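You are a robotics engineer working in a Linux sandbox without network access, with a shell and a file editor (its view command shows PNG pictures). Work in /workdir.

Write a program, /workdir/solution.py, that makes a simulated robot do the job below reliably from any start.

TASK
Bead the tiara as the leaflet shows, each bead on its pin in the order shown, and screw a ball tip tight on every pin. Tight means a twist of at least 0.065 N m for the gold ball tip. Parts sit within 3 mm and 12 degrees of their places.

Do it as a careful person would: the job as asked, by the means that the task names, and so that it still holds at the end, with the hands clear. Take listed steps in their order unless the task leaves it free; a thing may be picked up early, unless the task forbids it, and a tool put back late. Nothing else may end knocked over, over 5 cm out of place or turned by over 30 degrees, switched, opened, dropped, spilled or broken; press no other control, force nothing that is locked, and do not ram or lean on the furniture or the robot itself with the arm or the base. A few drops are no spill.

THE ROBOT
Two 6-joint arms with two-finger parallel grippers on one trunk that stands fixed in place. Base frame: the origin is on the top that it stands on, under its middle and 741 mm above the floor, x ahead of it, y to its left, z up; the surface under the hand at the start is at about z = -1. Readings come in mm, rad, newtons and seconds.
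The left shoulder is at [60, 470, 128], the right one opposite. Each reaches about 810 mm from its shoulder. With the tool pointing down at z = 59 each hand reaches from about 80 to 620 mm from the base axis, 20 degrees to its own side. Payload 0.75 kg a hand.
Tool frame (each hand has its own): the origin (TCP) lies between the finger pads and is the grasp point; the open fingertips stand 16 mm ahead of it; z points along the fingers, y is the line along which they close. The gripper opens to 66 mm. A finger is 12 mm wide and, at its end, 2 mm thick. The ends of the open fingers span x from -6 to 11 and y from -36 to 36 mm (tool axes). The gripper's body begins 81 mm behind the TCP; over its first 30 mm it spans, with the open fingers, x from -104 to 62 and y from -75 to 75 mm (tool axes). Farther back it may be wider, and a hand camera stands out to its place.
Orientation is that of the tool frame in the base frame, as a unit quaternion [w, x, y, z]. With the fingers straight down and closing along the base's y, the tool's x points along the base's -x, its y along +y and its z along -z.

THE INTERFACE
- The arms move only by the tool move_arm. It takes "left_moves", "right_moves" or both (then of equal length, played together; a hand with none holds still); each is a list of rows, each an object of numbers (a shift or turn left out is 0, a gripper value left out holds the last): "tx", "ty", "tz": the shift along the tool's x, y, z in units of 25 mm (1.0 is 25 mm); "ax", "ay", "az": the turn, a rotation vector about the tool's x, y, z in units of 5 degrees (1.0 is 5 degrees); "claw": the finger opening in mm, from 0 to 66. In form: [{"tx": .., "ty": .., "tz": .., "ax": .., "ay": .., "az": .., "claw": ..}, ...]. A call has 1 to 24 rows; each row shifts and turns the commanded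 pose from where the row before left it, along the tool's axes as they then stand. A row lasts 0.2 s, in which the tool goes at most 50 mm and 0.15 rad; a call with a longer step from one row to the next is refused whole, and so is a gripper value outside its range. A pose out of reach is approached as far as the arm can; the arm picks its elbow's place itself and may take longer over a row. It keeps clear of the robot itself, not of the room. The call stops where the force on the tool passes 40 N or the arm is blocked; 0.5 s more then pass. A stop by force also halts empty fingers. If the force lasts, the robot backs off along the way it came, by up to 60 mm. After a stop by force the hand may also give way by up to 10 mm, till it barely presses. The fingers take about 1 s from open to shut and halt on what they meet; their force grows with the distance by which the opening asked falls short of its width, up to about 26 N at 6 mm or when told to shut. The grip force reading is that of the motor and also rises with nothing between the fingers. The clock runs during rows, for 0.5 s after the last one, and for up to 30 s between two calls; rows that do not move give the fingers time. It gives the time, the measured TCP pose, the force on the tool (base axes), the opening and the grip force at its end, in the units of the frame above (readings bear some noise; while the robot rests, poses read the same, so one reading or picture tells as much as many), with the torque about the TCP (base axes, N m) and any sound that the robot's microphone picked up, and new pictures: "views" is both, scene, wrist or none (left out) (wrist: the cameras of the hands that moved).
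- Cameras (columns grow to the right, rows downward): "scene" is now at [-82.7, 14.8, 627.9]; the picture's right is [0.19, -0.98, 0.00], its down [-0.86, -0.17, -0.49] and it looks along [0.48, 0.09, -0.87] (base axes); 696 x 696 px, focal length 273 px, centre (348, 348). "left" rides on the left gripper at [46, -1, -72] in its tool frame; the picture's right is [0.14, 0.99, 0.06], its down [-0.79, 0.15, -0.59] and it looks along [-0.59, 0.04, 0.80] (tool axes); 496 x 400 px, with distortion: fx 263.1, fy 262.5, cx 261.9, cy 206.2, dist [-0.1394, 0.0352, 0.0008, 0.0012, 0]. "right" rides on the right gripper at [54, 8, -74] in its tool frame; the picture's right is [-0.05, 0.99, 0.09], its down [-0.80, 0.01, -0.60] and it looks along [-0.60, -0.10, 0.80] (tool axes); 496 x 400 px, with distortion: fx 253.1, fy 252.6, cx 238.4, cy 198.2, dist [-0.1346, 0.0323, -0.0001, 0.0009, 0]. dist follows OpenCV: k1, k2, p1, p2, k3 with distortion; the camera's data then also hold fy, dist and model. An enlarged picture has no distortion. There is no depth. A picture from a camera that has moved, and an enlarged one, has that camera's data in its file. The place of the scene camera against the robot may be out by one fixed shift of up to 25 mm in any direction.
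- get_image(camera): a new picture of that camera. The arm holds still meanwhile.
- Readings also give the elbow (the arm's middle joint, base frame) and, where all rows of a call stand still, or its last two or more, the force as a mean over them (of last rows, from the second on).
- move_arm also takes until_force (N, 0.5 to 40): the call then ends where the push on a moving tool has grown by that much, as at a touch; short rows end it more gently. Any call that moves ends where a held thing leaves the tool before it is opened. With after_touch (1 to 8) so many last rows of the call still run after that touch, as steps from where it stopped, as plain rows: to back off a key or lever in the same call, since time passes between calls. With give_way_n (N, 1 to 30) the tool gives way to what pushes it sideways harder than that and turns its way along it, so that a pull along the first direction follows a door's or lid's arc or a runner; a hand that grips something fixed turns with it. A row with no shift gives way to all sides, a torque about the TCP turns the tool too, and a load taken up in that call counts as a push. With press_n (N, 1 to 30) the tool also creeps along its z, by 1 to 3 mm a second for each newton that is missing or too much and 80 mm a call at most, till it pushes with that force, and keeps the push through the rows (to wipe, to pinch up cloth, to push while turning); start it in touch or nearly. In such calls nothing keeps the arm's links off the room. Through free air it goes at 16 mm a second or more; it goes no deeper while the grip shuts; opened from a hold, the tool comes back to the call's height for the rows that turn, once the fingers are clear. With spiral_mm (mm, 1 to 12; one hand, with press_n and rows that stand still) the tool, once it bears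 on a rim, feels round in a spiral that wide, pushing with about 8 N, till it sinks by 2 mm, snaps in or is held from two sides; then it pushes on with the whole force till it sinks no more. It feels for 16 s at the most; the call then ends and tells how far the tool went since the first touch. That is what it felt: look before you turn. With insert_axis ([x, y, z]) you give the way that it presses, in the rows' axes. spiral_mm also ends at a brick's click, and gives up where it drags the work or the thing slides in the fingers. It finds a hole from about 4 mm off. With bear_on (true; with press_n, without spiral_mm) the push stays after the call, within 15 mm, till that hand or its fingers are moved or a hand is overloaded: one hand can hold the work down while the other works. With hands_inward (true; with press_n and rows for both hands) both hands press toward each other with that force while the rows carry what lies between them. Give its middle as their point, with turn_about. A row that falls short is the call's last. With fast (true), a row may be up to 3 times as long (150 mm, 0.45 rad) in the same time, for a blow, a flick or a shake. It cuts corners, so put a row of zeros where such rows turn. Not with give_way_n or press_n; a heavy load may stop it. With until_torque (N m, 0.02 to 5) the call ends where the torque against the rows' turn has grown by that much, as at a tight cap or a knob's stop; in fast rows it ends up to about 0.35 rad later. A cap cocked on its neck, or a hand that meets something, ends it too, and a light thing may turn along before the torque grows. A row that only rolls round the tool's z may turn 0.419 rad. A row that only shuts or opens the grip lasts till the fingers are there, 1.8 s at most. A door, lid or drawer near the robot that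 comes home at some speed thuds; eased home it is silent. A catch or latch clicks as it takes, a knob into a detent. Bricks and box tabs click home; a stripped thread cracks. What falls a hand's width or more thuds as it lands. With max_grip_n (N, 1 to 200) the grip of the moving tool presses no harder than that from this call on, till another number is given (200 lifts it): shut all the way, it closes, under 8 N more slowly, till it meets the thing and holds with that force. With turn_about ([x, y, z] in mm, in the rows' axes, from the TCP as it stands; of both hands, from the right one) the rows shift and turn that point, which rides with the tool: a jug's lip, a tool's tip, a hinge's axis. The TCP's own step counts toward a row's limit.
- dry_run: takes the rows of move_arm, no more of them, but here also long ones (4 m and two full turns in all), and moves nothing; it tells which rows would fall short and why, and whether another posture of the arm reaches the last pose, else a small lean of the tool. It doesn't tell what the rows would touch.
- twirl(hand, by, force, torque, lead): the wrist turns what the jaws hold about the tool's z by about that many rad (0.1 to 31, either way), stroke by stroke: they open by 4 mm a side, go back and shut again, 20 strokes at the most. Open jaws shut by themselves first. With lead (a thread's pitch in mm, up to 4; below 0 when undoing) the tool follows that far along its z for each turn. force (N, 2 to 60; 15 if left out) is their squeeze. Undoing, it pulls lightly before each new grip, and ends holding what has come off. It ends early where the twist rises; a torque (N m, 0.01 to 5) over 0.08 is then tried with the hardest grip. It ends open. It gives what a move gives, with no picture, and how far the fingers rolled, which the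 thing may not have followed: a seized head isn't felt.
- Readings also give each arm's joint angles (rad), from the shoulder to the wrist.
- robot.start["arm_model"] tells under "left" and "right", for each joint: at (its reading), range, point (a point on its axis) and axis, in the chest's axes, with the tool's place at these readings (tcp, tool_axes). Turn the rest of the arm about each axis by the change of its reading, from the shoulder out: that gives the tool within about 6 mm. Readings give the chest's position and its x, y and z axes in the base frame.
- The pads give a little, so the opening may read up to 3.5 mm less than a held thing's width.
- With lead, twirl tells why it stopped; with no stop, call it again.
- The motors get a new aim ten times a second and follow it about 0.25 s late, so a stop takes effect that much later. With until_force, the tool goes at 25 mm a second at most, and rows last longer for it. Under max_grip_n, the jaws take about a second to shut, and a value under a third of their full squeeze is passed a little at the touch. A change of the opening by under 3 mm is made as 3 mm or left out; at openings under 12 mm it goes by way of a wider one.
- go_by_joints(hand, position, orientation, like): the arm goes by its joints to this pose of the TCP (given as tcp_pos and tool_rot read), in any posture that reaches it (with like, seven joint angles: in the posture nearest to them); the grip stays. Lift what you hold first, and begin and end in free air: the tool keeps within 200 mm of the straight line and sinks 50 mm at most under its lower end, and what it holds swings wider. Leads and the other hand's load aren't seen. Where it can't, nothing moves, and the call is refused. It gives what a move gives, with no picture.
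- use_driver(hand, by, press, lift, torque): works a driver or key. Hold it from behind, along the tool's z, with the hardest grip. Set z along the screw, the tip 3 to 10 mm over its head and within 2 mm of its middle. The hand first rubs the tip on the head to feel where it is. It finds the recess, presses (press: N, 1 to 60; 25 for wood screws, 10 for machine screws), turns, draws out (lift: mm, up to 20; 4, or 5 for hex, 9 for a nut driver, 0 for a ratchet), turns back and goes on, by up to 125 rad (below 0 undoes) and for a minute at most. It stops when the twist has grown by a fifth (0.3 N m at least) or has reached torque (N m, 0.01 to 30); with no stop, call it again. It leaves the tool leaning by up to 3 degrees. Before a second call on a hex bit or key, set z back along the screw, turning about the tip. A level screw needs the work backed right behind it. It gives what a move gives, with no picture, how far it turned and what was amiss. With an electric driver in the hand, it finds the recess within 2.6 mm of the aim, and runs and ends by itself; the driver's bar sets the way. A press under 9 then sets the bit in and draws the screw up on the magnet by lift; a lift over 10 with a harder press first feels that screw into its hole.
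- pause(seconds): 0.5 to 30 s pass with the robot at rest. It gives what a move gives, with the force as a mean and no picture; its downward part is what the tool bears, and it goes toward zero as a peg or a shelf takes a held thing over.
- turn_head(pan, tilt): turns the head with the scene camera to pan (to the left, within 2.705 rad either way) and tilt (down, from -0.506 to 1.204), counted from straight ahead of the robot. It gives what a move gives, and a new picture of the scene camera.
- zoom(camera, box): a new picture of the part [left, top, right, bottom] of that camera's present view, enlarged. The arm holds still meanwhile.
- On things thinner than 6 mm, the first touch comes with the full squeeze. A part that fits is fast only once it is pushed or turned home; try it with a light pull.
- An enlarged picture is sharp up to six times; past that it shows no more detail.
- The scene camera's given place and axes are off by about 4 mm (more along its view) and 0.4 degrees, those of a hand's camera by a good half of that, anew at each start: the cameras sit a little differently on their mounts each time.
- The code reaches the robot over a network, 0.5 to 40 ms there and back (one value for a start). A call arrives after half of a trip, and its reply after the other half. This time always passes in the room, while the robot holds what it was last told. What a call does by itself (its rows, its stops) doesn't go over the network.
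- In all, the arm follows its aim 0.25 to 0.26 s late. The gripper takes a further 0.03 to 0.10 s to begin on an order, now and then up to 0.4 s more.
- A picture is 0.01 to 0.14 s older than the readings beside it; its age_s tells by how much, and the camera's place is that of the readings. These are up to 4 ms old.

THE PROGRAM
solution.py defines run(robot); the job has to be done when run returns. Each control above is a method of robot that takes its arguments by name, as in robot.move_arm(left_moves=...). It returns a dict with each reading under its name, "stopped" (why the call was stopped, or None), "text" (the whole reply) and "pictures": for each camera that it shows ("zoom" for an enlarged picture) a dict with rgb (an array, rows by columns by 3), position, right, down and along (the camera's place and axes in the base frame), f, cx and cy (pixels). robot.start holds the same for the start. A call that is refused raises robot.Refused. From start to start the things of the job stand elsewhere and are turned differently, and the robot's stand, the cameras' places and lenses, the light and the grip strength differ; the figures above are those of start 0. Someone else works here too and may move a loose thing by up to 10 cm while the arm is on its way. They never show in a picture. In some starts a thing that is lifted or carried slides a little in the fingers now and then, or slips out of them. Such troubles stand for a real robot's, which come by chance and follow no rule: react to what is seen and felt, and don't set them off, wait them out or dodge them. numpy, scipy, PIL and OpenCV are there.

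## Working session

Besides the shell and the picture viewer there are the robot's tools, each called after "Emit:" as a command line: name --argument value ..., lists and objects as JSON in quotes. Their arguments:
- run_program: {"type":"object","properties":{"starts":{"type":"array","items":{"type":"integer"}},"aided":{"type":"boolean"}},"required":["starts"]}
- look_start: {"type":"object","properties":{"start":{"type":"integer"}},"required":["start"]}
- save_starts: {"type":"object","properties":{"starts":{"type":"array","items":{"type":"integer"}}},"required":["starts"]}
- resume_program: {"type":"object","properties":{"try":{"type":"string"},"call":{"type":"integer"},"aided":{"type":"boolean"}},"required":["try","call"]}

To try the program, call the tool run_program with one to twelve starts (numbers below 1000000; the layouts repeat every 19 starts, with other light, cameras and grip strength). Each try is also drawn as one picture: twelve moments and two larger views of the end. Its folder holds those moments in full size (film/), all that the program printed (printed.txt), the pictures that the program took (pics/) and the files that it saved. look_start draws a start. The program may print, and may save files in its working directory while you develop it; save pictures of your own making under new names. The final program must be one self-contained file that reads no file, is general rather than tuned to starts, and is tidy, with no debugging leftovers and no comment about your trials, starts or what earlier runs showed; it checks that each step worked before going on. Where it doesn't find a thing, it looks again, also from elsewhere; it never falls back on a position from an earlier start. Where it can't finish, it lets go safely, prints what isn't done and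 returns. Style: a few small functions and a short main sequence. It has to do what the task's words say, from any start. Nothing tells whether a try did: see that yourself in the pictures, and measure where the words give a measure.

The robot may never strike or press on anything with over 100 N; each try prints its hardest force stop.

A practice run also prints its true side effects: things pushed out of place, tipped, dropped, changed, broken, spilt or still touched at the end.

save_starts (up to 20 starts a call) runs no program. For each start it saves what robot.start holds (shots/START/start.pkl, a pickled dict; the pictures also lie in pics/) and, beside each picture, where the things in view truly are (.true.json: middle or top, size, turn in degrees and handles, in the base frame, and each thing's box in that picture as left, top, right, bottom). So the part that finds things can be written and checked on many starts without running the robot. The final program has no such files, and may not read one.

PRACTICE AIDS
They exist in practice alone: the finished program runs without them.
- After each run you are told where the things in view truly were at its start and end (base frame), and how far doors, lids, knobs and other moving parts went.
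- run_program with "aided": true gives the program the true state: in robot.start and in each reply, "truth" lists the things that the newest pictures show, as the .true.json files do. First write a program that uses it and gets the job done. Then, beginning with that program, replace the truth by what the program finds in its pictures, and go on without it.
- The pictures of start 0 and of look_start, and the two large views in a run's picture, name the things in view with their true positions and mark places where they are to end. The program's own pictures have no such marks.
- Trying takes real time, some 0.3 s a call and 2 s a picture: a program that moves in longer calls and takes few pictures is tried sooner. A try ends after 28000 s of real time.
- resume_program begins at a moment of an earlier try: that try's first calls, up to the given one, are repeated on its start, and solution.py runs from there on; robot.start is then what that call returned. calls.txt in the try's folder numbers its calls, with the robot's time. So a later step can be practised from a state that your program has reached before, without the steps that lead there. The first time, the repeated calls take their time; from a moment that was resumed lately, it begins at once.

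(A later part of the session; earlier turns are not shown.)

```bash
cd /workdir && cat src/a_geom.py src/b_view.py
```

```text
"""Bead the tiara as its leaflet shows and screw a ball tip tight on every pin."""
from itertools import product

import cv2
import numpy as np
from scipy.optimize import least_squares
from scipy.spatial.transform import Rotation

UP = np.array([0.0, 0.0, 1.0])


class Setback(Exception):
    """A step did not work out."""


def first(option):
    """Sort key of options that begin with their cost."""
    return option[0]


def best(fits):
    """The one of some (pose, share) fits with the greatest share."""
    return max(fits, key=lambda fit: fit[1])


# ---------------------------------------------------------------- geometry (mm, rad)

def turn(vector):
    return cv2.Rodrigues(np.asarray(vector, float))[0]


def rotvec(R):
    return Rotation.from_matrix(R).as_rotvec()


def length(v):
    return np.linalg.norm(v, axis=-1)


def unit(v):
    return np.asarray(v, float) / (length(v)[..., None] + 1e-12)


def angle(a, b):
    return np.arctan2(length(np.cross(a, b)), np.dot(a, b))


def level(degrees):
    """Horizontal direction at an angle from x."""
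    return np.array([np.cos(np.radians(degrees)), np.sin(np.radians(degrees)), 0.0])


def standing(axis):
    """Axes whose z is the given direction and whose y is level."""
    return turn(UP * np.arctan2(axis[1], axis[0])) @ turn([0, angle(axis, UP), 0])


def pointing_down(yaw, tilt=0.0):
    """Tool axes, fingers down (degrees); a tilt above 0 lifts the camera's side."""
    return turn(UP * np.radians(yaw)) @ np.diag([-1.0, 1.0, -1.0]) @ turn([0, np.radians(tilt), 0])


def lathe(profile, sides=32):
    """Corners of a solid of revolution about z, from its (radius, height) pairs."""
    a = np.arange(sides) * 2 * np.pi / sides
    return np.vstack([np.c_[r * np.cos(a), r * np.sin(a), np.full(sides, z)] for r, z in profile])


def block(*spans, spacing=1e3):
    """Points that fill a box."""
    return np.array(list(product(*[np.linspace(a, b, 2 + int(abs(b - a) / spacing)) for a, b in spans])))


class Pose:
    """Place and axes of a rigid thing."""

    def __init__(self, p, R=np.eye(3)):
        self.p, self.R = np.array(p, float), R

    def __call__(self, points):
        return np.asarray(points, float) @ self.R.T + self.p

    def __mul__(self, other):
        return Pose(self(other.p), self.R @ other.R)

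    def inverse(self):
        return Pose(-self.R.T @ self.p, self.R.T)

    def moved(self, shift, twist=(0, 0, 0)):
        return Pose(self.p + shift, turn(twist) @ self.R)

    @property
    def axis(self):
        return self.R[:, 2]


# ---------------------------------------------------------------- pictures

def contrast(jump, tint):
    """How well a jump in log colour suits an edge; tint weighs red, green, blue and any change."""
    tint = np.asarray(tint, np.float32)
    return (jump * tint[..., :3]).sum(-1) + tint[..., 3] * length(jump)


def hue(colours):
    """Red and blue against green, of a list of log colours."""
    return np.median(colours[:, ::2] - colours[:, 1:2], axis=0)


def camera_of(picture):
    return Pose(picture["position"], turn(rotvec(np.array([picture[k] for k in ("right", "down", "along")]).T)))


def enlarge(robot, name, lens, camera, point, radius):
    """A view of what lies within a radius of a point, from a camera with the given lens and pose."""
    x, y, depth = camera.inverse()(point)
    at, (k1, k2) = np.array([x, y]) / depth, lens.get("dist", (0, 0))[:2]
    size, spread = np.array(lens["rgb"].shape[1::-1]), min(at @ at, 2.0)
    half = size / 2 / np.clip(size[1] / 2 * depth / (lens["f"] * radius), 1.02, 6)
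    middle = np.clip(at * (1 + k1 * spread + k2 * spread ** 2) * lens["f"] + [lens["cx"], lens["cy"]], half, size - half)
    return View(robot.zoom(camera=name, box=np.r_[middle - half, middle + half].tolist())["pictures"]["zoom"], camera)


class View:
    """A picture without distortion, and the pose of its camera."""

    def __init__(self, picture, camera):
        self.camera, self.f, self.centre = camera, picture["f"], np.array([picture["cx"], picture["cy"]]) - 0.5
        self.log = cv2.GaussianBlur(np.log(picture["rgb"].astype(np.float32) + 15), (0, 0), 0.8)
        self.hidden = np.zeros(self.log.shape[:2], np.uint8)

    def project(self, points):
        c = (points - self.camera.p) @ self.camera.R
        return c[..., :2] / np.maximum(c[..., 2:], 1.0) * self.f + self.centre

    def at_height(self, pixel, z):
        ray = self.camera.R @ np.r_[(pixel - self.centre) / self.f, 1.0]
        return self.camera.p + ray * (z - self.camera.p[2]) / min(ray[2], -1e-3)

    def px_per_mm(self, point):
        return self.f / max((point - self.camera.p) @ self.camera.axis, 1.0)

    def sample(self, image, pixels):
        flat = pixels.astype(np.float32).reshape(len(pixels), -1, 2)
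        out = cv2.remap(image, flat[..., 0], flat[..., 1], cv2.INTER_LINEAR, borderMode=cv2.BORDER_REPLICATE)
        return out.reshape(pixels.shape[:-1] + image.shape[2:])

    def shows(self, pixels, margin=2):
        return ((pixels > margin) & (pixels < np.array(self.hidden.shape[::-1]) - 1 - margin)).all(-1)

    def cover(self, mask, solid):
        pixels = self.project(solid[(solid - self.camera.p) @ self.camera.axis > 10])
        if len(pixels) > 2:
            cv2.fillConvexPoly(mask, cv2.convexHull(np.round(np.clip(pixels, -30000, 30000) * 8).astype(np.int32)), 255, shift=3)

    def hide(self, solids):
        """Mark convex solids as blocking the sight."""
        mask = np.zeros_like(self.hidden)
        for solid in solids:
            self.cover(mask, solid)
        self.hidden |= cv2.dilate(mask, np.ones((5, 5), np.uint8))

    def outline(self, solids, tint, covers=()):
        """Points on the free silhouette of convex solids, each with its outward normal in the picture and its tint."""
        mask, points, normals = self.hidden.copy(), [], []
        for solid in [*solids, *covers]:
            self.cover(mask, solid)
        for solid in solids:
            pixels = self.project(solid)
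            ring = cv2.convexHull(pixels.astype(np.float32), returnPoints=False)[:, 0]
            ring = np.r_[ring, ring[0]]
            sides = np.diff(pixels[ring], axis=0)
            run = np.r_[0, np.cumsum(length(sides))]
            count = int(np.clip(run[-1] / 4, 12, 160))
            at = (np.arange(count) + 0.5) * run[-1] / count
            points.append(np.array([np.interp(at, run, solid[ring, k]) for k in range(3)]).T)
            normals.append(unit(sides[np.searchsorted(run, at) - 1][:, ::-1] * [1, -1]))
        points, normals = np.vstack(points), np.vstack(normals)
        pixels = self.project(points)
        free = self.shows(pixels) & (self.sample(mask, pixels + 2.5 * normals) == 0)
        return points[free], normals[free], np.tile(tint, (free.sum(), 1))

    def edges(self, pixels, normals, tints, reach):
        """For each outline point the offset of the best edge along its normal, and that edge's strength."""
        steps = np.arange(-np.ceil(reach) - 2, np.ceil(reach) + 2.5, 0.5)
        colours = self.sample(self.log, pixels[:, None] + normals[:, None] * steps[:, None])
        strength, steps = np.maximum(contrast(colours[:, :-4] - colours[:, 4:], tints[:, None]), 0), steps[2:-2]
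        peak = (strength[:, 1:-1] >= strength[:, :-2]) & (strength[:, 1:-1] >= strength[:, 2:])
        liking = np.sqrt(strength[:, 1:-1]) * peak * np.exp(-0.5 * (steps[1:-1] / reach) ** 2)
        top, each = liking.argmax(1) + 1, np.arange(len(pixels))
        a, b, c = (strength[each, top + k] for k in (-1, 0, 1))
        return steps[top] + 0.25 * np.clip((a - c) / (a - 2 * b + c - 1e-6), -1, 1), b * (liking.max(1) > 0)

    def fit(self, thing, pose, reaches, doubt):
        """Move a thing's pose till its outline lies on edges; also tells the share of it that does.

        reaches are search widths in px; doubt is how far the pose may be out along and about its own axes.
        """
        axes = np.kron(np.eye(2), pose.R)
        total, stiffness, share = np.zeros(6), axes / np.square(doubt) @ axes.T, 0.0
        for reach in reaches:
            points, normals, tints = thing.outline(self, pose)
            if len(points) < 10:
                return pose, 0.0
            miss, strength = self.edges(self.project(points), normals, tints, reach)
            c = self.camera.inverse()(points)
            slope = np.c_[normals, -(normals * c[:, :2]).sum(1) / c[:, 2]] * (self.f / c[:, 2:]) @ self.camera.R.T
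            J, step = np.c_[slope, np.cross(points - pose.p, slope)], np.zeros(6)
            trust = strength ** 2 / (strength ** 2 + 0.05 ** 2)
            for width in (reach, reach / 2, reach / 3):
                weight = trust / (1 + ((miss - J @ step) / width) ** 2) ** 2 / (2 + reach) ** 2
                step = np.linalg.solve(J.T @ (J * weight[:, None]) + stiffness, J.T @ (weight * miss) - stiffness @ total)
            pose, total = pose.moved(step[:3], step[3:]), total + step
            share = np.mean(trust * np.exp(-0.5 * ((miss - J @ step) / (0.45 * reach)) ** 2))
        return pose, share

    def align(self, thing, pose, reach, plane=np.eye(3)[:2]):
        """Shift a thing's pose in a plane, by up to reach mm, to where its outline matches best."""
        points, normals, tints = thing.outline(self, pose)
        if len(points) < 10:
            return pose
        scale, thin = self.px_per_mm(pose.p), slice(None, None, len(points) // 200 + 1)
        stride = max(1.0, reach * scale / 35)
        smooth, span = cv2.GaussianBlur(self.log, (0, 0), 0.6 * stride), np.arange(-reach, reach, stride / scale)
        shifts = np.array(list(product(span, span))) @ plane
        at, across = self.project(points[thin, None] + shifts), normals[thin, None] * stride
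        jump = self.sample(smooth, at - across) - self.sample(smooth, at + across)
        return pose.moved(shifts[(np.tanh(contrast(jump, tints[thin, None]) / 0.25) * self.shows(at)).sum(0).argmax()])
```

```bash
cd /workdir && cat src/c_things.py src/e_bench.py
```

```text
# ---------------------------------------------------------------- shapes of the things

GOLD = (0.6, 0.3, -0.9, 0.15)
THREAD_RUN = 2.4  # how far a ball tip sinks from where its thread takes till it sits on the beads
PITCH = 0.8


def barrel(height, *radii):
    """Profile of a bead, from its radii between the middle and an end."""
    half = list(zip(radii, np.array([0, 0.4, 0.7, 0.9, 1]) * height / 2))
    return half + [(r, -z) for r, z in half[1:]]


# For each kind of part: its profile about its middle, the tint of its edge, and its looks (red and blue against green, shine).
KINDS = {
    "purple bead": (barrel(19.1, 11, 10.6, 9.4, 7.8, 6.7), (0.2, -0.7, 0.5, 0.25), (0.55, 0.67, 0.25)),
    "red bead": (barrel(16.1, 9, 8.6, 7.6, 6.3, 5.3), (0.7, -0.5, -0.2, 0.25), (1.09, 0.07, 0.42)),
    "white bead": (barrel(13.1, 7.65, 7.35, 6.7, 5.6, 4.5), (-1.3, 0.65, 0.95, 0.6), (0.04, -0.07, 0.07)),
    "blue bead": (barrel(19.2, 7, 6.9, 6.55, 6.1, 5.45), (-0.7, 0.1, 0.6, 0.2), (-0.74, 0.37, 0.08)),
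    "green bead": (barrel(16.1, 9, 8.6, 7.6, 6.3, 5.3), (-0.5, 0.7, -0.2, 0.25), (-0.67, -0.52, 0.32)),
    "yellow bead": (barrel(13.1, 7.65, 7.35, 6.7, 5.6, 4.5), GOLD, (0.23, -1.16, 0.44)),
    "ball tip": ([(4.5, -7.7), (6.3, -5.2), (7, -2.8), (7, 1.8), (6.3, 4.4), (4.1, 6.8), (1.5, 7.7)], GOLD, (0.27, -0.72, 0.63)),
}


class Kind:
    """Shape of a bead or of a ball tip at the size of the kit."""

    def __init__(self, name, size):
        profile, self.tint, self.looks = KINDS[name]
        self.name, self.is_bead, self.solid = name, name.endswith("bead"), lathe(profile) * size
        self.radius, self.height = self.solid[:, 0].max(), np.ptp(self.solid[:, 2])
        self.reach, self.bore = max(self.radius, self.height / 2), (3.2 if self.is_bead else 2.2) * size
        self.is_long, self.is_white = self.reach > 1.2 * self.radius, name == "white bead"

    def depth(self, axis):
        """How far it reaches below its middle when its axis points that way."""
        return -(self.solid @ standing(axis)[2]).min()

    def rim(self, view, pose, radius):
        """A circle round the hole that faces the camera, if one does."""
        facing = unit(view.camera.p - pose.p) @ pose.axis
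        if (abs(facing) if self.is_bead else -facing) > 0.3:
            return pose(lathe([(radius * self.bore, np.sign(facing) * self.height / 2)], 24))

    def crease(self, view, pose):
        """The stretch in sight of the line where a ball tip's dome meets its body."""
        outward = lathe([(1, 0)], 64) @ pose.R.T
        points = pose.p + self.radius * (outward + 0.25 * pose.axis)
        pixels = view.project(points)
        normals = unit((view.project(points + np.cross(outward, pose.axis)) - pixels)[:, ::-1] * [1, -1])
        seen = ((unit(view.camera.p - points) * outward).sum(1) > 0.2) & (view.sample(view.hidden, pixels) == 0)
        return points[seen], normals[seen], np.tile([0, 0, 0, 0.4], (seen.sum(), 1))

    def outline(self, view, pose):
        lines, rim = [view.outline([pose(self.solid)], self.tint)], self.rim(view, pose, 1)
        if rim is not None:
            rim, outward, tints = view.outline([rim], self.tint)
            lines.append((rim, -outward, tints))
        if not self.is_bead:
            lines.append(self.crease(view, pose))
        return [np.vstack(column) for column in zip(*lines)]

    def marks_show(self, view, pose):
        """Above 0 where hole and crease are seen as they should be at this pose, below 0 where they are missing."""
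        score, scale = 0.0, view.px_per_mm(pose.p)
        if self.rim(view, pose, 1) is not None:
            hole, face = (view.sample(view.log, view.project(self.rim(view, pose, radius))[None]).max(2) for radius in (0.6, 1.3))
            score += np.tanh(np.median(face - hole) / 0.3) - 0.4
        points, normals, tints = self.crease(view, pose)
        if not self.is_bead and len(points) > 5:
            miss, strength = view.edges(view.project(points), normals, tints, 0.8 * scale)
            score += np.mean(np.tanh(strength / 0.06) * np.exp(-0.5 * (miss / scale / 0.3) ** 2)) - 0.5
        return score

    def rests(self):
        """The directions in which its axis may point when it lies loose."""
        lying = [level(a) * np.sin(lean) + UP * np.cos(lean) for lean in np.radians([70, 90] if self.is_bead else [83, 106]) for a in range(0, 360, 15)]
        return np.array([UP] + (lying[24:36] if self.is_long else lying[:36] if self.is_bead else lying + [-UP]))

    def fit(self, view, pose, doubt, sway):
        """Fit a pose that may be out by so many mm along its axes, and by sway rad."""
        reaches = [reach * view.px_per_mm(pose.p) for reach in (4, 3, 2, 1.5, 1, 0.7, 0.5, 0.4) if reach <= max(doubt)]
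        return view.fit(self, pose, reaches, [*doubt, sway, sway, 0.001])

    def colour_shows(self, view, pixel, scale, grey, expected):
        """Whether the colour round a pixel is this kind's; where it is expected, it may be paled by reflections."""
        rings = np.multiply.outer([0, 0.15, 0.3, 0.45, 0.6, 0.7], lathe([(1, 0)], 16)[:, :2])
        colours = view.sample(view.log, pixel + rings * self.radius * scale)
        body, own = colours[3:].reshape(-1, 3), self.looks[:2]
        seen = hue(body) - grey
        if expected:
            return length(seen) < 0.38 if self.is_white else unit(seen) @ unit(own) > 0.75 and length(seen) > 0.22 * length(own)
        looks = np.r_[seen, 0.4 * (colours[:5, :, 2].max() - np.median(body[:, 2]))]
        if self.is_white:
            return length(looks - self.looks) < 0.15 and np.median(body) > np.median(view.log[::8, ::8].max(2)) - 0.42
        nearest = min((angle(looks, KINDS[name][2]), name) for name in KINDS if name != "white bead")
        return nearest[1] == self.name and nearest[0] < 0.45 and length(looks) > 0.62 * length(self.looks)

    def glares(self, view, pose):
        """Whether the broad flat end of a long bead mirrors a lamp, which hides its colour."""
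        face = self.rim(view, pose, 1.35) if self.is_long else None
        return face is not None and np.median(view.sample(view.log, view.project(face)[None])) > np.median(view.log[::8, ::8]) + 0.4

    def spots(self, view, point, grey, expected, least):
        """Strength and pixel of each place where the kind shows at least so strongly; point is one at about that distance."""
        scale, ring, rim = view.px_per_mm(point), lathe([(1, 0)], 16)[:, :2], 20
        small = cv2.GaussianBlur(cv2.resize(view.log, None, fx=1 / scale, fy=1 / scale, interpolation=cv2.INTER_AREA), (0, 0), 0.7)
        padded, (rows, columns) = np.pad(small, ((rim, rim), (rim, rim), (0, 0)), "edge"), small.shape[:2]
        inside, outside = ([padded[y:y + rows, x:x + columns] for x, y in np.round(ring * radius + rim).astype(int)]
                           for radius in (0.65 * self.radius, 1.3 * self.reach + 1.5))
        jumps = np.sort([contrast(a - b, self.tint) for a, b in zip(inside, outside)], axis=0)
        score = cv2.GaussianBlur(jumps[2:8].mean(0), (0, 0), 1.2)
        for y, x in np.argwhere((score == cv2.dilate(score, np.ones((15, 15)))) & (score > least)):
            pixel = (np.array([x, y]) + 0.5) * scale - 0.5
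            in_sight = view.shows(pixel, 0.5 * self.radius * scale) and not view.hidden[int(pixel[1]), int(pixel[0])]
            if in_sight and self.colour_shows(view, pixel, scale, grey, expected):
                yield score[y, x], pixel


class Part:
    """A loose part, the close views of it, how well its shape fits each of them, and by how much its pose leads any other."""

    def __init__(self, kind, point):
        self.kind, self.pose, self.sightings, self.shares, self.lead = kind, Pose(point), [], [], 0.0

    def learn(self, view, pixels):
        """Improve the pose by a close view in which the part shows at about one of the pixels; tells whether its shape is there."""
        kind, rests, at = self.kind, self.kind.rests(), self.pose.p
        starts = [view.at_height(pixel, at[2]) for pixel in pixels]
        found = [best(kind.fit(view, Pose(start, standing(axis)), [25] * 3, 0.05) for axis in rests) for start in starts]
        pose, share = max(found, key=lambda fit: fit[1] - length(view.at_height(view.project(fit[0].p), at[2]) - at) / 150, default=(None, 0))
        if share < 0.3:
            return False
        self.shares.append(share)
        self.intersect(self.sightings + [(view, pose)])
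        fits, votes = self.poll(kind)
        rest = votes.argmax()
        alike = abs(rests @ rests[rest]) if kind.is_bead else rests @ rests[rest]
        self.lead = votes[rest] - votes[alike < 0.8].max()
        self.intersect([(view, kind.fit(view, pose, [2] * 3, 0.2)[0] if rest else Pose(pose.p)) for view, pose, _ in fits[rest]])
        return True

    def poll(self, kind):
        """Fit a kind to all views, lying each way that it can; gives the fits and the votes for each way."""
        starts = [(view, view.at_height(view.project(pose.p), self.pose.p[2])) for view, pose in self.sightings]
        fits = [[(view, *kind.fit(view, Pose(start, standing(axis)), [3] * 3, 0.05)) for view, start in starts] for axis in kind.rests()]
        votes = np.array([sum(share + 0.3 * kind.marks_show(view, pose) for view, pose, share in each) for each in fits])
        votes[0] += 0.04 * len(starts)
        return fits, votes

    def intersect(self, sightings):
        """Take the pose that agrees best with those seen in some views; later and clearer views count more."""
        rays = [unit(pose.p - view.camera.p) for view, pose in sightings]
        weights = [(np.eye(3) - 0.99 * np.outer(ray, ray)) * 2 ** i * self.shares[i] ** 3 for i, ray in enumerate(rays)]
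        middle = np.linalg.solve(sum(weights), sum(weight @ pose.p for weight, (_, pose) in zip(weights, sightings)))
        self.pose, self.sightings = Pose(middle, standing(unit(sum(pose.axis for _, pose in sightings)))), sightings


class Pin:
    """A pin of the tiara, the kinds that are on it from the band up, and how far its ball tip is screwed down."""

    def __init__(self, name, bearing, top):
        self.name, self.foot, self.top = name, -68 * level(-bearing) + UP * 18.5, top
        self.stack, self.sunk = [], 0.0


class Tiara:
    """The band with its pins, held round a disc in the middle of the board."""

    def __init__(self):
        self.size, self.pose = 1.0, Pose([290, 15, 5])
        self.pins = [Pin(*pin) for pin in (("left outer", 68.1, 42.2), ("left inner", 33.9, 52.6), ("centre", 0, 91.5),
                                           ("right inner", -33.9, 52.6), ("right outer", -68.1, 42.2))]

    def end(self, pin):
        return self.pose(np.r_[pin.foot[:2], pin.top] * self.size)

    def seat(self, pin, place, kind=None):
        """Where the middle of the part at a place up a pin belongs."""
        kind = kind or pin.stack[place]
        gap = 0 if kind.is_bead else THREAD_RUN - pin.sunk
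        return self.pose(pin.foot * self.size) + UP * (sum(below.height for below in pin.stack[:place]) + gap + kind.height / 2)

    def pull(self, pin, seen):
        """Bring a pin under a point; the band turns round its disc more easily than it slides."""
        before, after = self.end(pin) - self.pose.p, seen - self.pose.p
        self.pose = self.pose.moved(0, UP * np.cross(before, after)[2] / (before[:2] @ after[:2]))
        self.pose = self.pose.moved((seen - self.end(pin)) * [1, 1, 0])

    def worn(self):
        """Solids a little larger than the parts on the pins."""
        return [kind.solid * 1.1 + self.seat(pin, i) for pin in self.pins for i, kind in enumerate(pin.stack)]

    def grey(self, view, pose):
        """The hue of the board round the band."""
        pixels = view.project(pose(lathe([(85, 0), (95, 0)]) * self.size))
        return hue(view.sample(view.log, pixels[view.shows(pixels) & (view.sample(view.hidden, pixels) == 0)]))

    def outline(self, view, pose):
        eye, solids = pose.inverse()(view.camera.p) / self.size, []
        for pin in self.pins:
            rise = pin.top - pin.foot[2]
            solids += [lathe([(4.7, 0), (4.7, -3.8)], 20) + pin.foot, lathe([(1.55, 0), (1.55, rise - 2), (0.7, rise)], 12) + pin.foot]
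        for start in range(-120, 120, 8):
            wall = [(70.2, 0)] if eye @ -level(start + 4) > 70 else []
            solids.append(np.array([-r * level(a) + UP * z for a in (start, start + 8) for r, z in [(65.8, 14.6), (70.2, 14.6)] + wall]))
        return view.outline([pose(solid * self.size) for solid in solids], GOLD, [(pose * self.pose.inverse())(solid) for solid in self.worn()])


class Thread:
    """The bright threaded stretch of a pin; its pose is that of the pin's end."""

    def __init__(self, size):
        self.solid = lathe([(1.65, -5.4), (1.65, -2.1), (0.8, -0.4)], 20) * size

    def outline(self, view, pose):
        return view.outline([pose(self.solid)], (0.7, 0.4, -0.6, 0.0))


class Leaflet:
    """The leaning card behind the board; its pose is that of the middle of its foot."""

    half_width, height, lean = 210, 260, 0.577

    def __init__(self):
        self.pose, corners = Pose([500, 0, 0]), block((0, 0), (-self.half_width, self.half_width), (0, self.height), spacing=30)
        self.solid = corners + np.outer(corners[:, 2], [self.lean, 0, 0])

    def outline(self, view, pose):
        return view.outline([pose(self.solid)], (0.0, 0.1, 0.4, 0.3))


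class Fingers:
    """The two fingers at an opening, in the tool's axes."""

    END = np.array([[8.2, 0, 15], [8.2, 1.7, 15], [-1.6, 0, 15], [-1.6, 1.7, 15]])
    ROOT = np.array([[15.4, 3, -20], [15.4, 16.5, -20], [-13.5, 3.1, -20], [-13.5, 16.5, -20]])

    def __init__(self, opening):
        self.opening = opening

    def both(self, points):
        return [(points + [0, self.opening / 2, 0]) * [1, side, 1] for side in (1, -1)]

    def cut(self, z):
        return self.END + (self.ROOT - self.END) * (15 - z) / 35

    def solids(self):
        return self.both(np.vstack([self.END, self.cut(-55)])) + self.both(block((-24, 32), (5, 45), (-36, -55)))

    def outline(self, view, pose):
        line = view.outline([pose(solid) for solid in self.both(np.vstack([self.END, self.ROOT]))], (-0.33, -0.33, -0.33, 0.1))
        near_end = pose.inverse()(line[0])[:, 2] > -12
        return [column[near_end] for column in line]


# ---------------------------------------------------------------- the bench and ways through it

HOVER = 22
SPARE = 0.08
SPINS = np.array([turn(UP * np.radians(spin)) for spin in range(0, 360, 15)])


class Bench:
    """What stands on the table, and where a hand may go among it."""

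    PEGS = np.array(list(product((-101, -41, 19), (-236, -181, -126, 126, 181, 236), [4])))
    CLIPS = np.array([-68 * level(131), -68 * level(-131)]) + UP * 19
    MOUNTS = np.array([[0, 0, 50, 56]] + [[60, y, top, radius] for y in (470, -470) for top, radius in ((170, 75), (120, 112))])

    def __init__(self):
        self.tiara, self.leaflet, self.loose = Tiara(), Leaflet(), []
        self.kit, self.home, self.shunned = self.tiara.pose, self.tiara.pose, []

    @property
    def board(self):
        """The board lies as the kit was found, and slides along with the tiara."""
        return Pose([*self.tiara.pose.p[:2], self.kit.p[2]], self.kit.R)

    def slabs(self, points):
        """For table, board, disc and band: how far points lie outside each, and how far above it."""
        x, y, z = np.moveaxis(self.board.inverse()(points) / self.tiara.size, -1, 0)
        r = np.hypot(x, y)
        outside = [r * 0 - 1e3, np.maximum(abs(x + 23.5) - 120.5, abs(y) - 282), r - 66, np.maximum(abs(r - 68) - 2.5, x - 48)]
        return np.array(outside) * self.tiara.size, np.array([z + 11.5, z, z - 12, z - 15]) * self.tiara.size

    def floor(self, point):
        """The point under a point on which a thing would come to rest."""
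        outside, above = self.slabs(point)
        return point - UP * above[:3][outside[:3] < 0].min()

    def is_open(self, point):
        """Whether a loose part can lie at a point: not in the band, its clips or a fixture, nor on the robot's own mounts."""
        taken = min(self.slabs(point)[0][3], *length(self.board(self.CLIPS * self.tiara.size) - point) - 7, self.fixtures(point[None]).min()) < 4
        return point[0] > -20 and not taken and (length(self.MOUNTS[:, :2] - point[:2]) > np.minimum(self.MOUNTS[:, 3] + 3, 100)).all()

    def admit(self, part):
        """Note a loose part unless one is known at its place; tells whether it is new."""
        new = all(length(part.pose.p - other.pose.p) > 11 for other in self.loose)
        if new:
            self.loose.append(part)
        return new

    def columns(self, but):
        """Top middle and radius of each upright round obstacle."""
        tiara, size = self.tiara, self.tiara.size
        found = [[*top, 1.5] for top in self.board(self.PEGS * size)] + [[*top, 9] for top in self.board(self.CLIPS * size)]
        found += [[*part.pose.p + UP * part.kind.reach, part.kind.reach + 1] for part in self.loose if part is not but]
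        for pin in tiara.pins:
            found += [[*tiara.pose(pin.foot * size), 5]] + [[*tiara.end(pin), 4]] * (pin is not but)
            found += [[*tiara.seat(pin, i) + UP * kind.height * 0.4, kind.radius] for i, kind in enumerate(pin.stack) if pin is not but]
        return np.vstack([found, self.MOUNTS])

    def clearings(self, arms, but):
        """Level spots, clear of other things, that both hands can reach; the roomiest first."""
        columns, found = self.columns(but), []
        for point in product(range(110, 420, 20), range(-120, 121, 20), [0]):
            spot = self.floor(np.array(point, float))
            ground = [self.floor(spot + 14 * level(a))[2] for a in range(0, 360, 45)]
            room = min((length(columns[:, :2] - spot[:2]) - columns[:, 3]).min(), self.gaps(spot[None] + UP * 20, columns)[4, 0] - 70)
            reached = all(length(spot + UP * 240 - arm.chain.shoulder) < 585 for arm in arms)
            if reached and room > 22 and np.ptp(ground) < 1 and self.slabs(spot)[0][3] > 14:
                found.append((min(room, 45) + 0.5 * spot[2] - 0.05 * length(spot - self.tiara.pose.p), spot))
        return [spot for _, spot in sorted(found, key=lambda item: -item[0])]

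    def fixtures(self, points):
        """The distance of points from the walls, from the wall lamp and from the things at the table's left end."""
        x, y, z = self.home.inverse()(points).T
        lamp = length(np.c_[np.minimum(x - 222, 0), y - 354, z - 238]) - 75
        return np.array([np.minimum(y + 675, 365 - x), lamp, np.maximum(550 - y, z - 75)])

    def gaps(self, points, columns):
        """The distance of each point from each obstacle."""
        outside, above = self.slabs(points)
        x, y, z = self.leaflet.pose.inverse()(points).T
        card = np.maximum.reduce([(z * Leaflet.lean - x) * 0.86 - 4, abs(y) - Leaflet.half_width - 4, z - Leaflet.height - 4])
        near = columns[length(columns[:, :2] - points[:, :2].mean(0)) < 220 + columns[:, 3]]
        beside = np.hypot(points[:, 0] - near[:, :1], points[:, 1] - near[:, 1:2]) - near[:, 3:]
        return np.vstack([np.maximum(outside, above), card, self.fixtures(points), from_pole(points), np.maximum(beside, points[:, 2] - near[:, 2:3])])

    def room(self, arm, pose):
        cloud, margin = arm.cloud(arm.opening)
        return (self.gaps(pose(cloud), self.columns(None)) - margin).min()

    def stances(self, arm, site, tilt, point, opening, but=None, rise=HOVER, leeway=0):
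        """Cost and pose of each way to have a site at a point of the tool, tilted against the site's axis; best first."""
        poses = [Pose(site.p - R @ point, R) for R in site.R @ SPINS @ pointing_down(0, tilt) if R[2, 2] < -0.45 and abs(R[2, 1]) < 0.3]
        poses = [pose for pose in poses if not any(length(pose.p - bad.p) < 6 and length(rotvec(pose.R @ bad.R.T)) < 0.15 for bad in self.shunned)]
        if not poses:
            return []
        (cloud, margin), columns, found = arm.cloud(opening), self.columns(but), []
        sight = np.linspace(point, arm.eye.p, 16)[1:]
        for pose in poses:
            gaps = (self.gaps(pose(cloud), columns) - margin).min(1)
            q = arm.chain.inverse(pose, SPARE) if gaps.min() > -leeway else None
            if q is not None and arm.chain.inverse(pose.moved(UP * rise), SPARE) is not None:
                strain = 0.1 * q[5] ** 2 + 0.3 * q[3] ** 2 + 3 * np.exp(-3 * q[2]) + 10 * abs(pose.R[2, 1])
                hidden = max(6 - self.gaps(pose(sight), columns).min(), 0)
                found.append((3 * np.exp(-gaps / 5).sum() + 10 * max(-gaps.min(), 0) + strain + hidden, pose))
        return sorted(found, key=first)

    def shortfall(self, arm, path):
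        """By how much hand or elbow come too near to anything along a list of joint angles; more room is asked far from both ends."""
        (cloud, margin), columns = arm.cloud(arm.opening, laden=True), self.columns(None)
        steps = [q for a, b in zip(path, path[1:]) for q in np.linspace(a, b, 2 + int(abs(b - a).max() / 0.03))]
        hands = [arm.chain.pose(q)(cloud) for q in steps]
        gaps = np.array([(self.gaps(hand, columns) - margin).min() for hand in hands])
        out, back = (0.2 * np.array([length(hand - hands[end]).mean() for hand in hands]) + min(gaps[end], 2) - 2 for end in (0, -1))
        elbow = self.fixtures(np.array([arm.chain.elbow(q) for q in steps])).min(0)
        return max((np.minimum(np.minimum(out, back), 10) - gaps).max(), min(elbow[0], 90) - elbow.min())

    def route(self, arm, goal):
        """Joint angles that lead to a goal, as low over the table as is safe; or None."""
        plain = product([[]] + [[q] for q in arm.waypoints], sorted(product((0, 25, 55, 100, 160), repeat=2), key=sum))
        picks, tried = np.random.default_rng(0).integers(3, size=(25, 6)), []
        for via, rises in [*plain, *(([np.choose(pick, [arm.q, q, goal])], (0, 55)) for pick in picks for q in arm.waypoints)]:
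            path = [arm.raised(arm.q, rises[0]), *via, arm.raised(goal, rises[1]), goal]
            tried.append((self.shortfall(arm, [arm.q] + path), path))
            if tried[-1][0] <= 0:
                break
        shortfall, path = min(tried, key=first)
        return path if shortfall < 8 else None
```

```bash
cd /workdir && cat src/f_cell.py dbg.py log.py res.sh
```

```text
# ---------------------------------------------------------------- finding things and getting the arms true

PLAIN, FAINT = 0.2, 0.1  # strengths with which a part may stand out in a picture


class Cell:
    """The robot at its bench."""

    def __init__(self, robot):
        self.robot, self.bench, self.arms = robot, Bench(), [Arm(robot, side) for side in ("left", "right")]
        self.tiara, self.lens, self.head, self.grey, self.kinds = self.bench.tiara, None, None, np.zeros(2), {}

    def travel(self, arm, goal, opening=None):
        """Take an arm through free air to the given joint angles."""
        for _ in range(2):
            path = self.bench.route(arm, goal)
            if path is None:
                raise Setback(f"there is no free way for the {arm.side} arm")
            arm.follow(path, opening=opening)
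            if abs(arm.q - goal).max() < 0.06:
                return
        raise Setback(f"the {arm.side} arm falls short of its goal")

    def park(self, arms):
        for arm in arms:
            if abs(arm.q - arm.park).max() > 0.06:
                self.travel(arm, arm.park)

    def can_go(self, arm, pose):
        goal = arm.chain.inverse(pose)
        return goal is not None and self.bench.route(arm, goal) is not None

    def go(self, arm, pose, opening=None):
        """Take a tool to a pose in free air, with the other arm out of the way."""
        goal = arm.chain.inverse(pose)
        if goal is None:
            raise Setback(f"a pose is out of the {arm.side} arm's reach")
        self.park(other for other in self.arms if other is not arm)
        self.travel(arm, goal, opening)

    def gets_to(self, arm, pose, opening=None):
        """Go to a pose that can be done without; tells whether that worked."""
        try:
            self.go(arm, pose, opening)
        except Setback:
            return False
        return True

    def overlook(self, point, radius):
        return enlarge(self.robot, "scene", self.lens, self.head, np.array(point, float), radius)

    def find_kit(self):
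        """Find tiara and leaflet from the head; gives the view that shows them."""
        for pan in (0.0, 0.4, -0.4):
            self.lens = self.robot.turn_head(pan=pan, tilt=1.1)["pictures"]["scene"]
            self.head = camera_of(self.lens)
            view, tiara = self.overlook([400, 300 * pan, 60], 380), self.tiara
            starts = [view.align(tiara, Pose([290, 300 * pan, z]), 180) for z in (-40, 5, 50)]
            pose, share = best(view.fit(tiara, view.align(tiara, start.moved(0, UP * yaw), 12), [4, 4, 3, 2, 2], [20, 20, 20, 0.005, 0.005, 0.05])
                               for start in starts for yaw in (-0.2, -0.1, 0, 0.1, 0.2))
            if share > 0.55:
                self.grey = tiara.grey(view, pose)
                self.bench.home = self.bench.kit = tiara.pose = Pose(view.at_height(view.project(pose.p), 5), pose.R)
                self.find_leaflet(view)
                return view
        raise Setback("the tiara is not seen")

    def find_leaflet(self, view):
        """Find the leaflet so as to keep clear of it; if it is not seen, all the space behind the board is avoided."""
        leaflet, near = self.bench.leaflet, self.tiara.pose * Pose([150, -10, -9])
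        starts = [view.align(leaflet, near.moved(UP * z, UP * yaw), 90) for z in (-15, 15) for yaw in (-0.12, -0.04, 0.04, 0.12)]
        pose, share = best(view.fit(leaflet, start, [12, 8, 6, 4, 3, 2], [30, 30, 15, 0.005, 0.01, 0.1]) for start in starts)
        leaflet.pose = Pose(view.at_height(view.project(pose.p), near.p[2]), pose.R) if share > 0.55 else near * Pose([-40, 0, 0])

    def true_eye(self, arm):
        """Find where a hand's camera sits from the sight of its open fingers, unless they have been seen well already."""
        if arm.eye_share < 0.8:
            view, fingers = enlarge(self.robot, arm.side, arm.lens, arm.eye, np.array([3.0, 0, 0]), 45), Fingers(arm.opening)
            starts = [view.align(fingers, Pose(arm.eye.axis * depth), 8, arm.eye.R.T[:2]) for depth in range(-12, 13, 3)]
            pose, share = best(view.fit(fingers, start, [8, 8, 6, 4, 3, 2], [5, 5, 5, 0.001, 0.001, 0.001]) for start in starts)
            if share > arm.eye_share:
                arm.eye, arm.eye_share = pose.inverse() * arm.eye, share

    def sight_tiara(self, arm, doubt):
        """The tiara's pose per unit of size in the axes of a hand's camera, or None; doubt is in mm."""
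        tiara = self.tiara
        view = arm.look(tiara.pose([-15, 0, 20]), 100 + doubt)
        starts = [view.align(tiara, tiara.pose.moved(UP * z * doubt), 10 + 1.5 * doubt) for z in (-0.5, 0, 0.5)]
        pose, share = best(view.fit(tiara, view.align(tiara, start.moved(0, UP * yaw * (doubt + 20)), 6), [6, 6, 4, 4, 3, 2, 2], [15] * 3 + [0.06] * 3)
                           for start in starts for yaw in (-0.002, 0, 0.002))
        if share > 0.55:
            arm.grey, seen = tiara.grey(view, pose), view.camera.inverse() * pose
            return Pose(seen.p / tiara.size, seen.R)

    def solve(self, sightings, near):
        """Find the tiara's pose and size and each joint's offset, so that all sightings agree."""
        def unpack(x):
            return Pose(x[:3], turn(UP * x[3])), x[4], dict(zip(self.arms, x[5:].reshape(2, 6)))

        def misses(x):
            pose, size, offsets = unpack(x)
            told = [arm.nominal.pose(q + offsets[arm]) * arm.eye * Pose(seen.p * size, seen.R) for arm, q, seen in sightings]
            return np.r_[(x - prior) / doubt, np.ravel([np.r_[(t([-30, 0, 20]) - pose([-30, 0, 20])) / 0.6, rotvec(t.R @ pose.R.T) / 0.006] for t in told])]

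        prior = np.r_[near.p, rotvec(near.R)[2], 1, np.zeros(12)]
        doubt = np.r_[25, 25, 10, 0.015, 0.05, np.radians([0.8, 0.8, 0.8, 3, 2, 5] * 2)]
        rough = least_squares(misses, prior, x_scale=doubt, loss="soft_l1", f_scale=2, max_nfev=30)
        self.tiara.pose, self.tiara.size, offsets = unpack(least_squares(misses, rough.x, x_scale=doubt, loss="cauchy", f_scale=3, max_nfev=15).x)
        self.bench.home = self.bench.kit = self.tiara.pose
        for arm in self.arms:
            arm.chain = Chain(self.robot.start, arm.side, offsets[arm])

    def viewpoints(self, arm):
        """Poses from which a hand sees the tiara, each as unlike the earlier ones as can be."""
        poses = []
        for gap, lean, tilt, yaw in product((190, 140), (0, -0.35, 0.35), (0, -15, 15, -30, 30), range(0, 360, 30)):
            R = pointing_down(yaw, tilt) @ turn([lean, 0, 0])
            poses.append(Pose(self.tiara.pose([-15, 0, 20]) - R @ [-25, 0, gap], R))
        poses = [(pose, arm.chain.inverse(pose.moved(pose.axis * -10), SPARE)) for pose in poses if self.bench.room(arm, pose) > 25]
        poses = [(pose, q * [3, 3, 3, 1, 1, 0.5]) for pose, q in poses if q is not None and abs(q[5]) < 2.6]
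        apart = np.full(len(poses), np.inf)
        for _ in range(min(len(poses), 14)):
            pose, q = poses[apart.argmax()]
            apart = np.minimum(apart, [length(other - q) for _, other in poses])
            yield pose

    def calibrate(self):
        """Look at the tiara from many sides with both hands, to learn where the hands truly are."""
        sightings, near = [], self.tiara.pose
        for arm in self.arms:
            count = 0
            self.true_eye(arm)
            for pose in self.viewpoints(arm):
                if count < 8 and self.gets_to(arm, pose):
                    self.true_eye(arm)
                    seen = self.sight_tiara(arm, 40 / (1 + 2 * count))
                    if seen:
                        sightings, count = sightings + [(arm, arm.q, seen)], count + 1
                        self.solve(sightings, near)
            if count < 4:
                raise Setback(f"the {arm.side} hand does not see the tiara well enough")

    def get_ready(self):
        """Find the kit, true up hands and head on the tiara, and find the loose parts."""
        for arm in self.arms:
            arm.follow([arm.park], opening=66)
        view = self.find_kit()
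        self.calibrate()
        self.true_head(view)
        self.kinds = {name: Kind(name, self.tiara.size) for name in KINDS}
        self.survey()

    def true_head(self, view):
        """Shift the head's camera till it sees the tiara where the hands do."""
        tiara = self.tiara
        starts = [view.align(tiara, tiara.pose.moved(view.camera.axis * depth), 40) for depth in (-25, 0, 25)]
        pose, _ = best(view.fit(tiara, start, [4, 4, 3, 2, 2], [20, 20, 20, 0.003, 0.003, 0.01]) for start in starts)
        view.camera = self.head = self.head.moved(tiara.pose.p - pose.p)
        self.find_leaflet(view)

    def parts_in(self, view, point, grey, kinds, expected=False, least=PLAIN):
        """Strength, pixel and likely place of each loose part that a view shows."""
        view.hide([self.bench.leaflet.pose(self.bench.leaflet.solid), *self.tiara.worn()])
        for kind in kinds:
            for strength, pixel in kind.spots(view, point, grey, expected, least):
                above = view.at_height(pixel, self.tiara.pose.p[2] + kind.radius)
                place = view.at_height(pixel, self.bench.floor(above)[2] + kind.radius)
                if self.bench.is_open(place):
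                    yield strength, pixel, Part(kind, place)

    def check_tiara(self):
        """See from the head whether the tiara has been moved, and follow it if so."""
        tiara, view = self.tiara, self.overlook(self.tiara.pose.p, 200)
        starts = [tiara.pose] + [view.align(tiara, tiara.pose.moved(0, UP * yaw), 120) for yaw in (-0.3, -0.15, 0, 0.15, 0.3)]
        pose, share = best(view.fit(tiara, view.align(tiara, start, 8), [4, 4, 3, 2, 2], [20, 20, 0.1, 0.002, 0.002, 0.1]) for start in starts)
        if share < 0.42:
            raise Setback("the tiara is not seen standing on its board")
        if share > 0.55 and length(pose.p - tiara.pose.p) > 5:
            self.bench.kit = tiara.pose = pose

    def scan(self, kinds, least):
        """The parts of some kinds that the head sees, the plainest first."""
        self.park(self.arms)
        self.check_tiara()
        found = []
        for point in product((110, 360), (-280, 10, 300), [0]):
            found += self.parts_in(self.overlook(point, 165), np.array(point), self.grey, kinds, least=least)
        return [part for _, _, part in sorted(found, key=first, reverse=True)]

    def survey(self):
        """Find the loose parts afresh."""
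        parts, self.bench.loose = self.scan(self.kinds.values(), PLAIN), []
        for part in parts:
            self.bench.admit(part)


# ---- development only
import pickle, time, os, sys
TRUTH = [None]; CALLS = [0]
np.set_printoptions(precision=2, suppress=True, linewidth=170)
_N = [0]
def _save(view, tag, **k):
    n = f"v{_N[0]:03d}_{tag}"; _N[0] += 1; view.name = n
    pic = dict(view.pic); cv2.imwrite(n + ".png", pic.pop("rgb")[:, :, ::-1])
    pic.update(k, cam=(view.camera.p, view.camera.R), hidden=np.packbits(view.hidden > 0)); pickle.dump(pic, open(n + ".pkl", "wb"))
_vi = View.__init__
def _vinit(self, picture, camera): _vi(self, picture, camera); self.pic = picture
View.__init__ = _vinit
_look = Arm.look
def _lk(self, point, radius):
    v = _look(self, point, radius)
    _save(v, self.side[0] + '_' + sys._getframe(1).f_code.co_name, q=self.q, side=self.side, opening=self.opening, tool=(self.tool.p, self.tool.R), eye=(self.eye.p, self.eye.R), point=point, grey=self.grey,
          held=self.held and (self.held.kind.name, self.held.pose.p, self.held.pose.R), truth=TRUTH[0], caller=sys._getframe(1).f_code.co_name, tiara=(CELL.tiara.pose.p, CELL.tiara.pose.R, CELL.tiara.size, [[k.name for k in p.stack] for p in CELL.tiara.pins]))
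    return v
Arm.look = _lk
_ci = Cell.__init__
def _cinit(self, robot):
    global CELL
    CELL = self; _ci(self, robot)
Cell.__init__ = _cinit
_ov = Cell.overlook
def _over(self, point, radius):
    v = _ov(self, point, radius); _save(v, "s", point=point); return v
Cell.overlook = _over
def state(c):
    return dict(tiara=(c.tiara.pose.p.tolist(), rotvec(c.tiara.pose.R).tolist(), float(c.tiara.size)), leaflet=(c.bench.leaflet.pose.p.tolist(), rotvec(c.bench.leaflet.pose.R).tolist()),
                arms=[((a.nominal.at - a.chain.at).tolist(), a.eye.p.tolist(), rotvec(a.eye.R).tolist(), a.grey.tolist()) for a in c.arms])
def restore(c, s):
    P = lambda p, r: Pose(p, turn(r))
    c.tiara.pose, c.tiara.size, c.bench.leaflet.pose = P(*s["tiara"][:2]), s["tiara"][2], P(*s["leaflet"])
    c.bench.kit = c.bench.home = c.tiara.pose
    for a, (o, p, r, g) in zip(c.arms, s["arms"]): a.chain, a.eye, a.grey = Chain(c.robot.start, a.side, np.array(o)), P(p, r), np.array(g)
def resumed(robot, startfile, statefile):
    now = robot.start; s = pickle.load(open(startfile, 'rb')); s.update({k: v for k, v in now.items() if k != 'pictures'}); robot.start = s
    c = Cell(robot); restore(c, pickle.load(open(statefile, 'rb'))); c.kinds = {name: Kind(name, c.tiara.size) for name in KINDS}
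    return c
def show(arm,tag):
    r=arm.reply; s=arm.side; print(tag,'tool',arm.tool.p,'roll',round(arm.q[5],2),'open',arm.opening,'grip',r[s+'_grip_force'],'F',r[s+'_contact_force'],'T',r[s+'_torque'],'t',r['time'])
def extra(r): return ' | '.join(l for l in r['text'].split('\n') if not l.startswith(('left_','right_','chest','head','time')))


def L(*a):
    with open('log.txt', 'a') as f: _print(f"[{CALLS[0]} v{_N[0]-1} {time.time()-T0:.0f}s]", *a, file=f)
_print = print
def print(*a, **k):
    _print(f"[{CALLS[0]}]", *a, **k); L('!!', *a); SETBACKS.append(a)
    if SETBACKS.count(a) > 2: raise SystemExit('same setback thrice')
SETBACKS = []
T0 = time.time()
def hook_robot(robot):
    def wrap(name):
        f = getattr(robot, name)
        def g(**k):
            CALLS[0] += 1; r = f(**k)
            if name == 'zoom': TRUTH[0] = r.get('truth')
            if name == 'move_arm':
                e = extra(r)
                if r['stopped'] and 'torque grew' not in r['stopped'] or any(w in e for w in ('reach', 'short', 'sound', 'thud', 'click', 'crack')): L('   reply:', e[:260])
            return r
        return g
    class R:
        start, Refused = robot.start, robot.Refused
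    for n in ('zoom', 'move_arm', 'turn_head', 'pause'): setattr(R, n, staticmethod(wrap(n)))
    return R
def true_of(name, p):
    ts = [t for t in TRUTH[0] or [] if t['name'].endswith(name) and length(np.subtract(t['centre'], p)) < 30]
    t = min(ts, key=lambda t: length(np.subtract(t['centre'], p)), default=None)
    return t and f"true{np.subtract(t['centre'], p).round(1)} tilt {t.get('tilt')} yaw {t['yaw']}"
def azel(a): return f"lean {np.degrees(angle(a, UP)):.0f} az {np.degrees(np.arctan2(a[1], a[0])):.0f}"
def W(name, after, before=None):
    f = globals()[name]
    def g(*a, **k):
        b = before(*a, **k) if before else None
        r = f(*a, **k); after(r, b, *a, **k); return r
    globals()[name] = g
_learn = Part.learn
def _ln(self, view, pixel):
    r = _learn(self, view, pixel)
    if r:
        L('  learn', self.kind.name[:4], f"{FIT[0]:.2f}", self.pose.p.round(1), azel(self.pose.axis), f"lead {self.lead:.2f}", true_of(self.kind.name, self.pose.p))
    else: L('  NO FIT', f"{FIT[0]:.2f}")
    return r
Part.learn = _ln
W('watch', lambda r, b, cell, arm, part: r or L('  NOT SEEN', part.kind.name, part.pose.p, true_of(part.kind.name, part.pose.p)))
W('plan', lambda r, b, cell, part, pin: L(' plan', r[0].side, f"tilt {tilt_of(r[1].R[2]):.0f} phi {tilt_of(Held(part, r[1]).pose.axis):.0f} open {r[2]:.0f}", 'direct' if r[3] else 'stage', 'CROSS' * bool(Held(part, r[1]).crosswise)))
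W('take', lambda r, b, cell, arm, *a: L(' take', r, r and (arm.held.pose.p.round(1), arm.opening, arm.reply[arm.side + '_grip_force'])))
W('follow_held', lambda r, b, arm, view: L(f"  held {FIT[0]:.2f}", arm.held.pose.p.round(1), 'moved', (arm.held.pose.p - b).round(1), azel(arm.tool.R @ arm.held.pose.axis), true_of(arm.held.kind.name, arm.tool(arm.held.pose.p))), lambda arm, view: arm.held.pose.p)
W('follow_tiara', lambda r, b, cell, view: L(f"  tiara {FIT[0]:.2f} moved", (cell.tiara.pose.p - b.p).round(1), f"{np.degrees(rotvec(cell.tiara.pose.R @ b.R.T)[2]):.1f}", true_of('band', cell.tiara.pose(np.array([-15, 0, 46]) * cell.tiara.size))), lambda cell, view: cell.tiara.pose)
W('set_down', lambda r, b, cell, arm: L(' set down', cell.bench.loose[-1].pose.p.round(1), azel(arm.tool.R @ b.pose.axis)), lambda cell, arm: arm.held)
W('enter', lambda r, b, cell, arm, pin, nudge: L('  enter', nudge, 'misses', *[m.round(1) for m in MISS[-3:]], 'F', arm.reply[arm.side + '_contact_force']))
W('slide_home', lambda r, b, cell, arm, pin, m: L('  slide', r, *[m.round(1) for m in MISS[-2:]], 'F', arm.reply[arm.side + '_contact_force']))
W('start_thread', lambda r, b, cell, arm, pin, m: L('  start', r, 'off', (b(arm.held.pose.p) - cell.tiara.seat(pin, len(pin.stack), arm.held.kind)).round(1) @ np.eye(3)), lambda cell, arm, pin, m: arm.tool)
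W('sight_top', lambda r, b, cell, arm, pin: L('  top', None if r is None else ((r - cell.tiara.seat(pin, len(pin.stack) - 1)).round(1), 'in tool', arm.tool.inverse()(r).round(1)), f"{FIT[0]:.2f}", true_of(pin.stack[-1].name, cell.tiara.seat(pin, len(pin.stack) - 1))))
W('follow_bead', lambda r, b, cell, arm, pin, view: L(f"  bead {FIT[0]:.2f} moved", (cell.tiara.end(pin) - b).round(1)), lambda cell, arm, pin, view: cell.tiara.end(pin))
W('follow_thread', lambda r, b, cell, pin, view: L(f"  thread {r} th {LASTFIT[0]:.2f} moved", (cell.tiara.end(pin) - b).round(1), true_of('band', cell.tiara.pose(np.array([-15, 0, 46]) * cell.tiara.size))), lambda cell, pin, view: cell.tiara.end(pin))
W('sight_gap', lambda r, b, cell, arm, pin: L(f'  gap {r:.1f}', arm.tool.p.round(1), 'F', arm.reply[arm.side + '_contact_force'], true_of('band', cell.tiara.pose(np.array([-15, 0, 46]) * cell.tiara.size))))
W('tighten', lambda r, b, cell, pin: (lambda arm: (arm.look(cell.tiara.end(pin), 60), L('  tight', true_of('tip', cell.tiara.end(pin)))))(min(cell.arms, key=lambda arm: length(arm.tool.p - cell.tiara.end(pin)))))
W('descend', lambda r, b, cell, arm, pose: L('  down', MISS[-1].round(1), 'F', arm.reply[arm.side + '_contact_force']))
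LASTFIT = [0]; _vf = View.fit
def _vfit(*a):
    r = _vf(*a); LASTFIT[0] = r[1]; return r
View.fit = _vfit
W('do_step', lambda *a: None, lambda cell, pin, kind: (L('STEP', kind.name, pin.name), pickle.dump(dict(state(cell), stacks=[[k.name for k in p.stack] for p in cell.tiara.pins], head=(cell.head.p, cell.head.R), lens=cell.lens, grey=cell.grey, kit=(cell.bench.kit.p, cell.bench.kit.R),
  loose=[(p.kind.name, p.pose.p) for p in cell.bench.loose], aims=[a.aim for a in cell.arms], step=(pin.name, kind.name)), open(f'step{CALLS[0]}.pkl', 'wb'))))
MISS, FIT = [], [0]
_best = best
def best(fits):
    r = _best(fits); FIT[0] = r[1]; return r
_glide = Arm.glide
def _gl(self, goal, *a, **k):
    _glide(self, goal, *a, **k); MISS.append(self.tool.p - goal.p)
Arm.glide = _gl
_roll = Arm.roll
def _rl(self, by, **k):
    p = self.tool.p; r = _roll(self, by, **k)
    if by > 0: L(f"  stroke {np.degrees(r[0]):.0f}/{np.degrees(by):.0f}", 'STOP' * r[1], 'drift', (self.tool.p - p).round(1), 'w', self.opening, 'F', self.reply[self.side + '_contact_force'], 'T', self.reply[self.side + '_torque'][2])
    return r
Arm.roll = _rl
_survey = Cell.survey
def _sur(self):
    _survey(self); pickle.dump(state(self), open('state.pkl', 'wb')); L('survey', [(p.kind.name[:4], *p.pose.p.round().astype(int).tolist()) for p in self.bench.loose])
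Cell.survey = _sur
_cal = Cell.calibrate
def _cl(self):
    _cal(self); L('calibrated', self.tiara.pose.p, round(self.tiara.size, 3), *[np.degrees(a.nominal.at - a.chain.at).round(1) for a in self.arms])
Cell.calibrate = _cl
_run = run
def run(robot):
    pickle.dump(robot.start, open('start.pkl', 'wb')); _run(hook_robot(robot)); L('END')
#!/bin/bash
# res.sh run call [nsteps]: build a solution that goes on from a step's beginning
d=$(python3 /workdir/rd.py $1)
cat > /workdir/e4.py <<X


def run(robot):
    f = '$d/step$2.pkl'; s = pickle.load(open(f, 'rb')); CALLS[0] = $2
    robot = hook_robot(robot); cell = resumed(robot, '$d/start.pkl', f); pickle.dump(robot.start, open('start.pkl', 'wb')); pickle.dump(s, open('state.pkl', 'wb'))
    cell.bench.kit, cell.head, cell.lens, cell.grey = Pose(*s['kit']), Pose(*s['head']), s['lens'], s['grey']
    cell.bench.home = cell.bench.kit
    for pin, st in zip(cell.tiara.pins, s['stacks']): pin.stack = [cell.kinds[n] for n in st]
    for a, aim in zip(cell.arms, s['aims']): a.aim = aim
    cell.bench.loose = [Part(cell.kinds[n], p) for n, p in s['loose']]
    for name, kind in STEPS[STEPS.index(s['step']):][:${3:-99}]:
        do_step(cell, next(pin for pin in cell.tiara.pins if pin.name == name), cell.kinds[kind])
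    let_go(cell); L('END')
X
/workdir/b.sh dbg.py log.py e4.py
```

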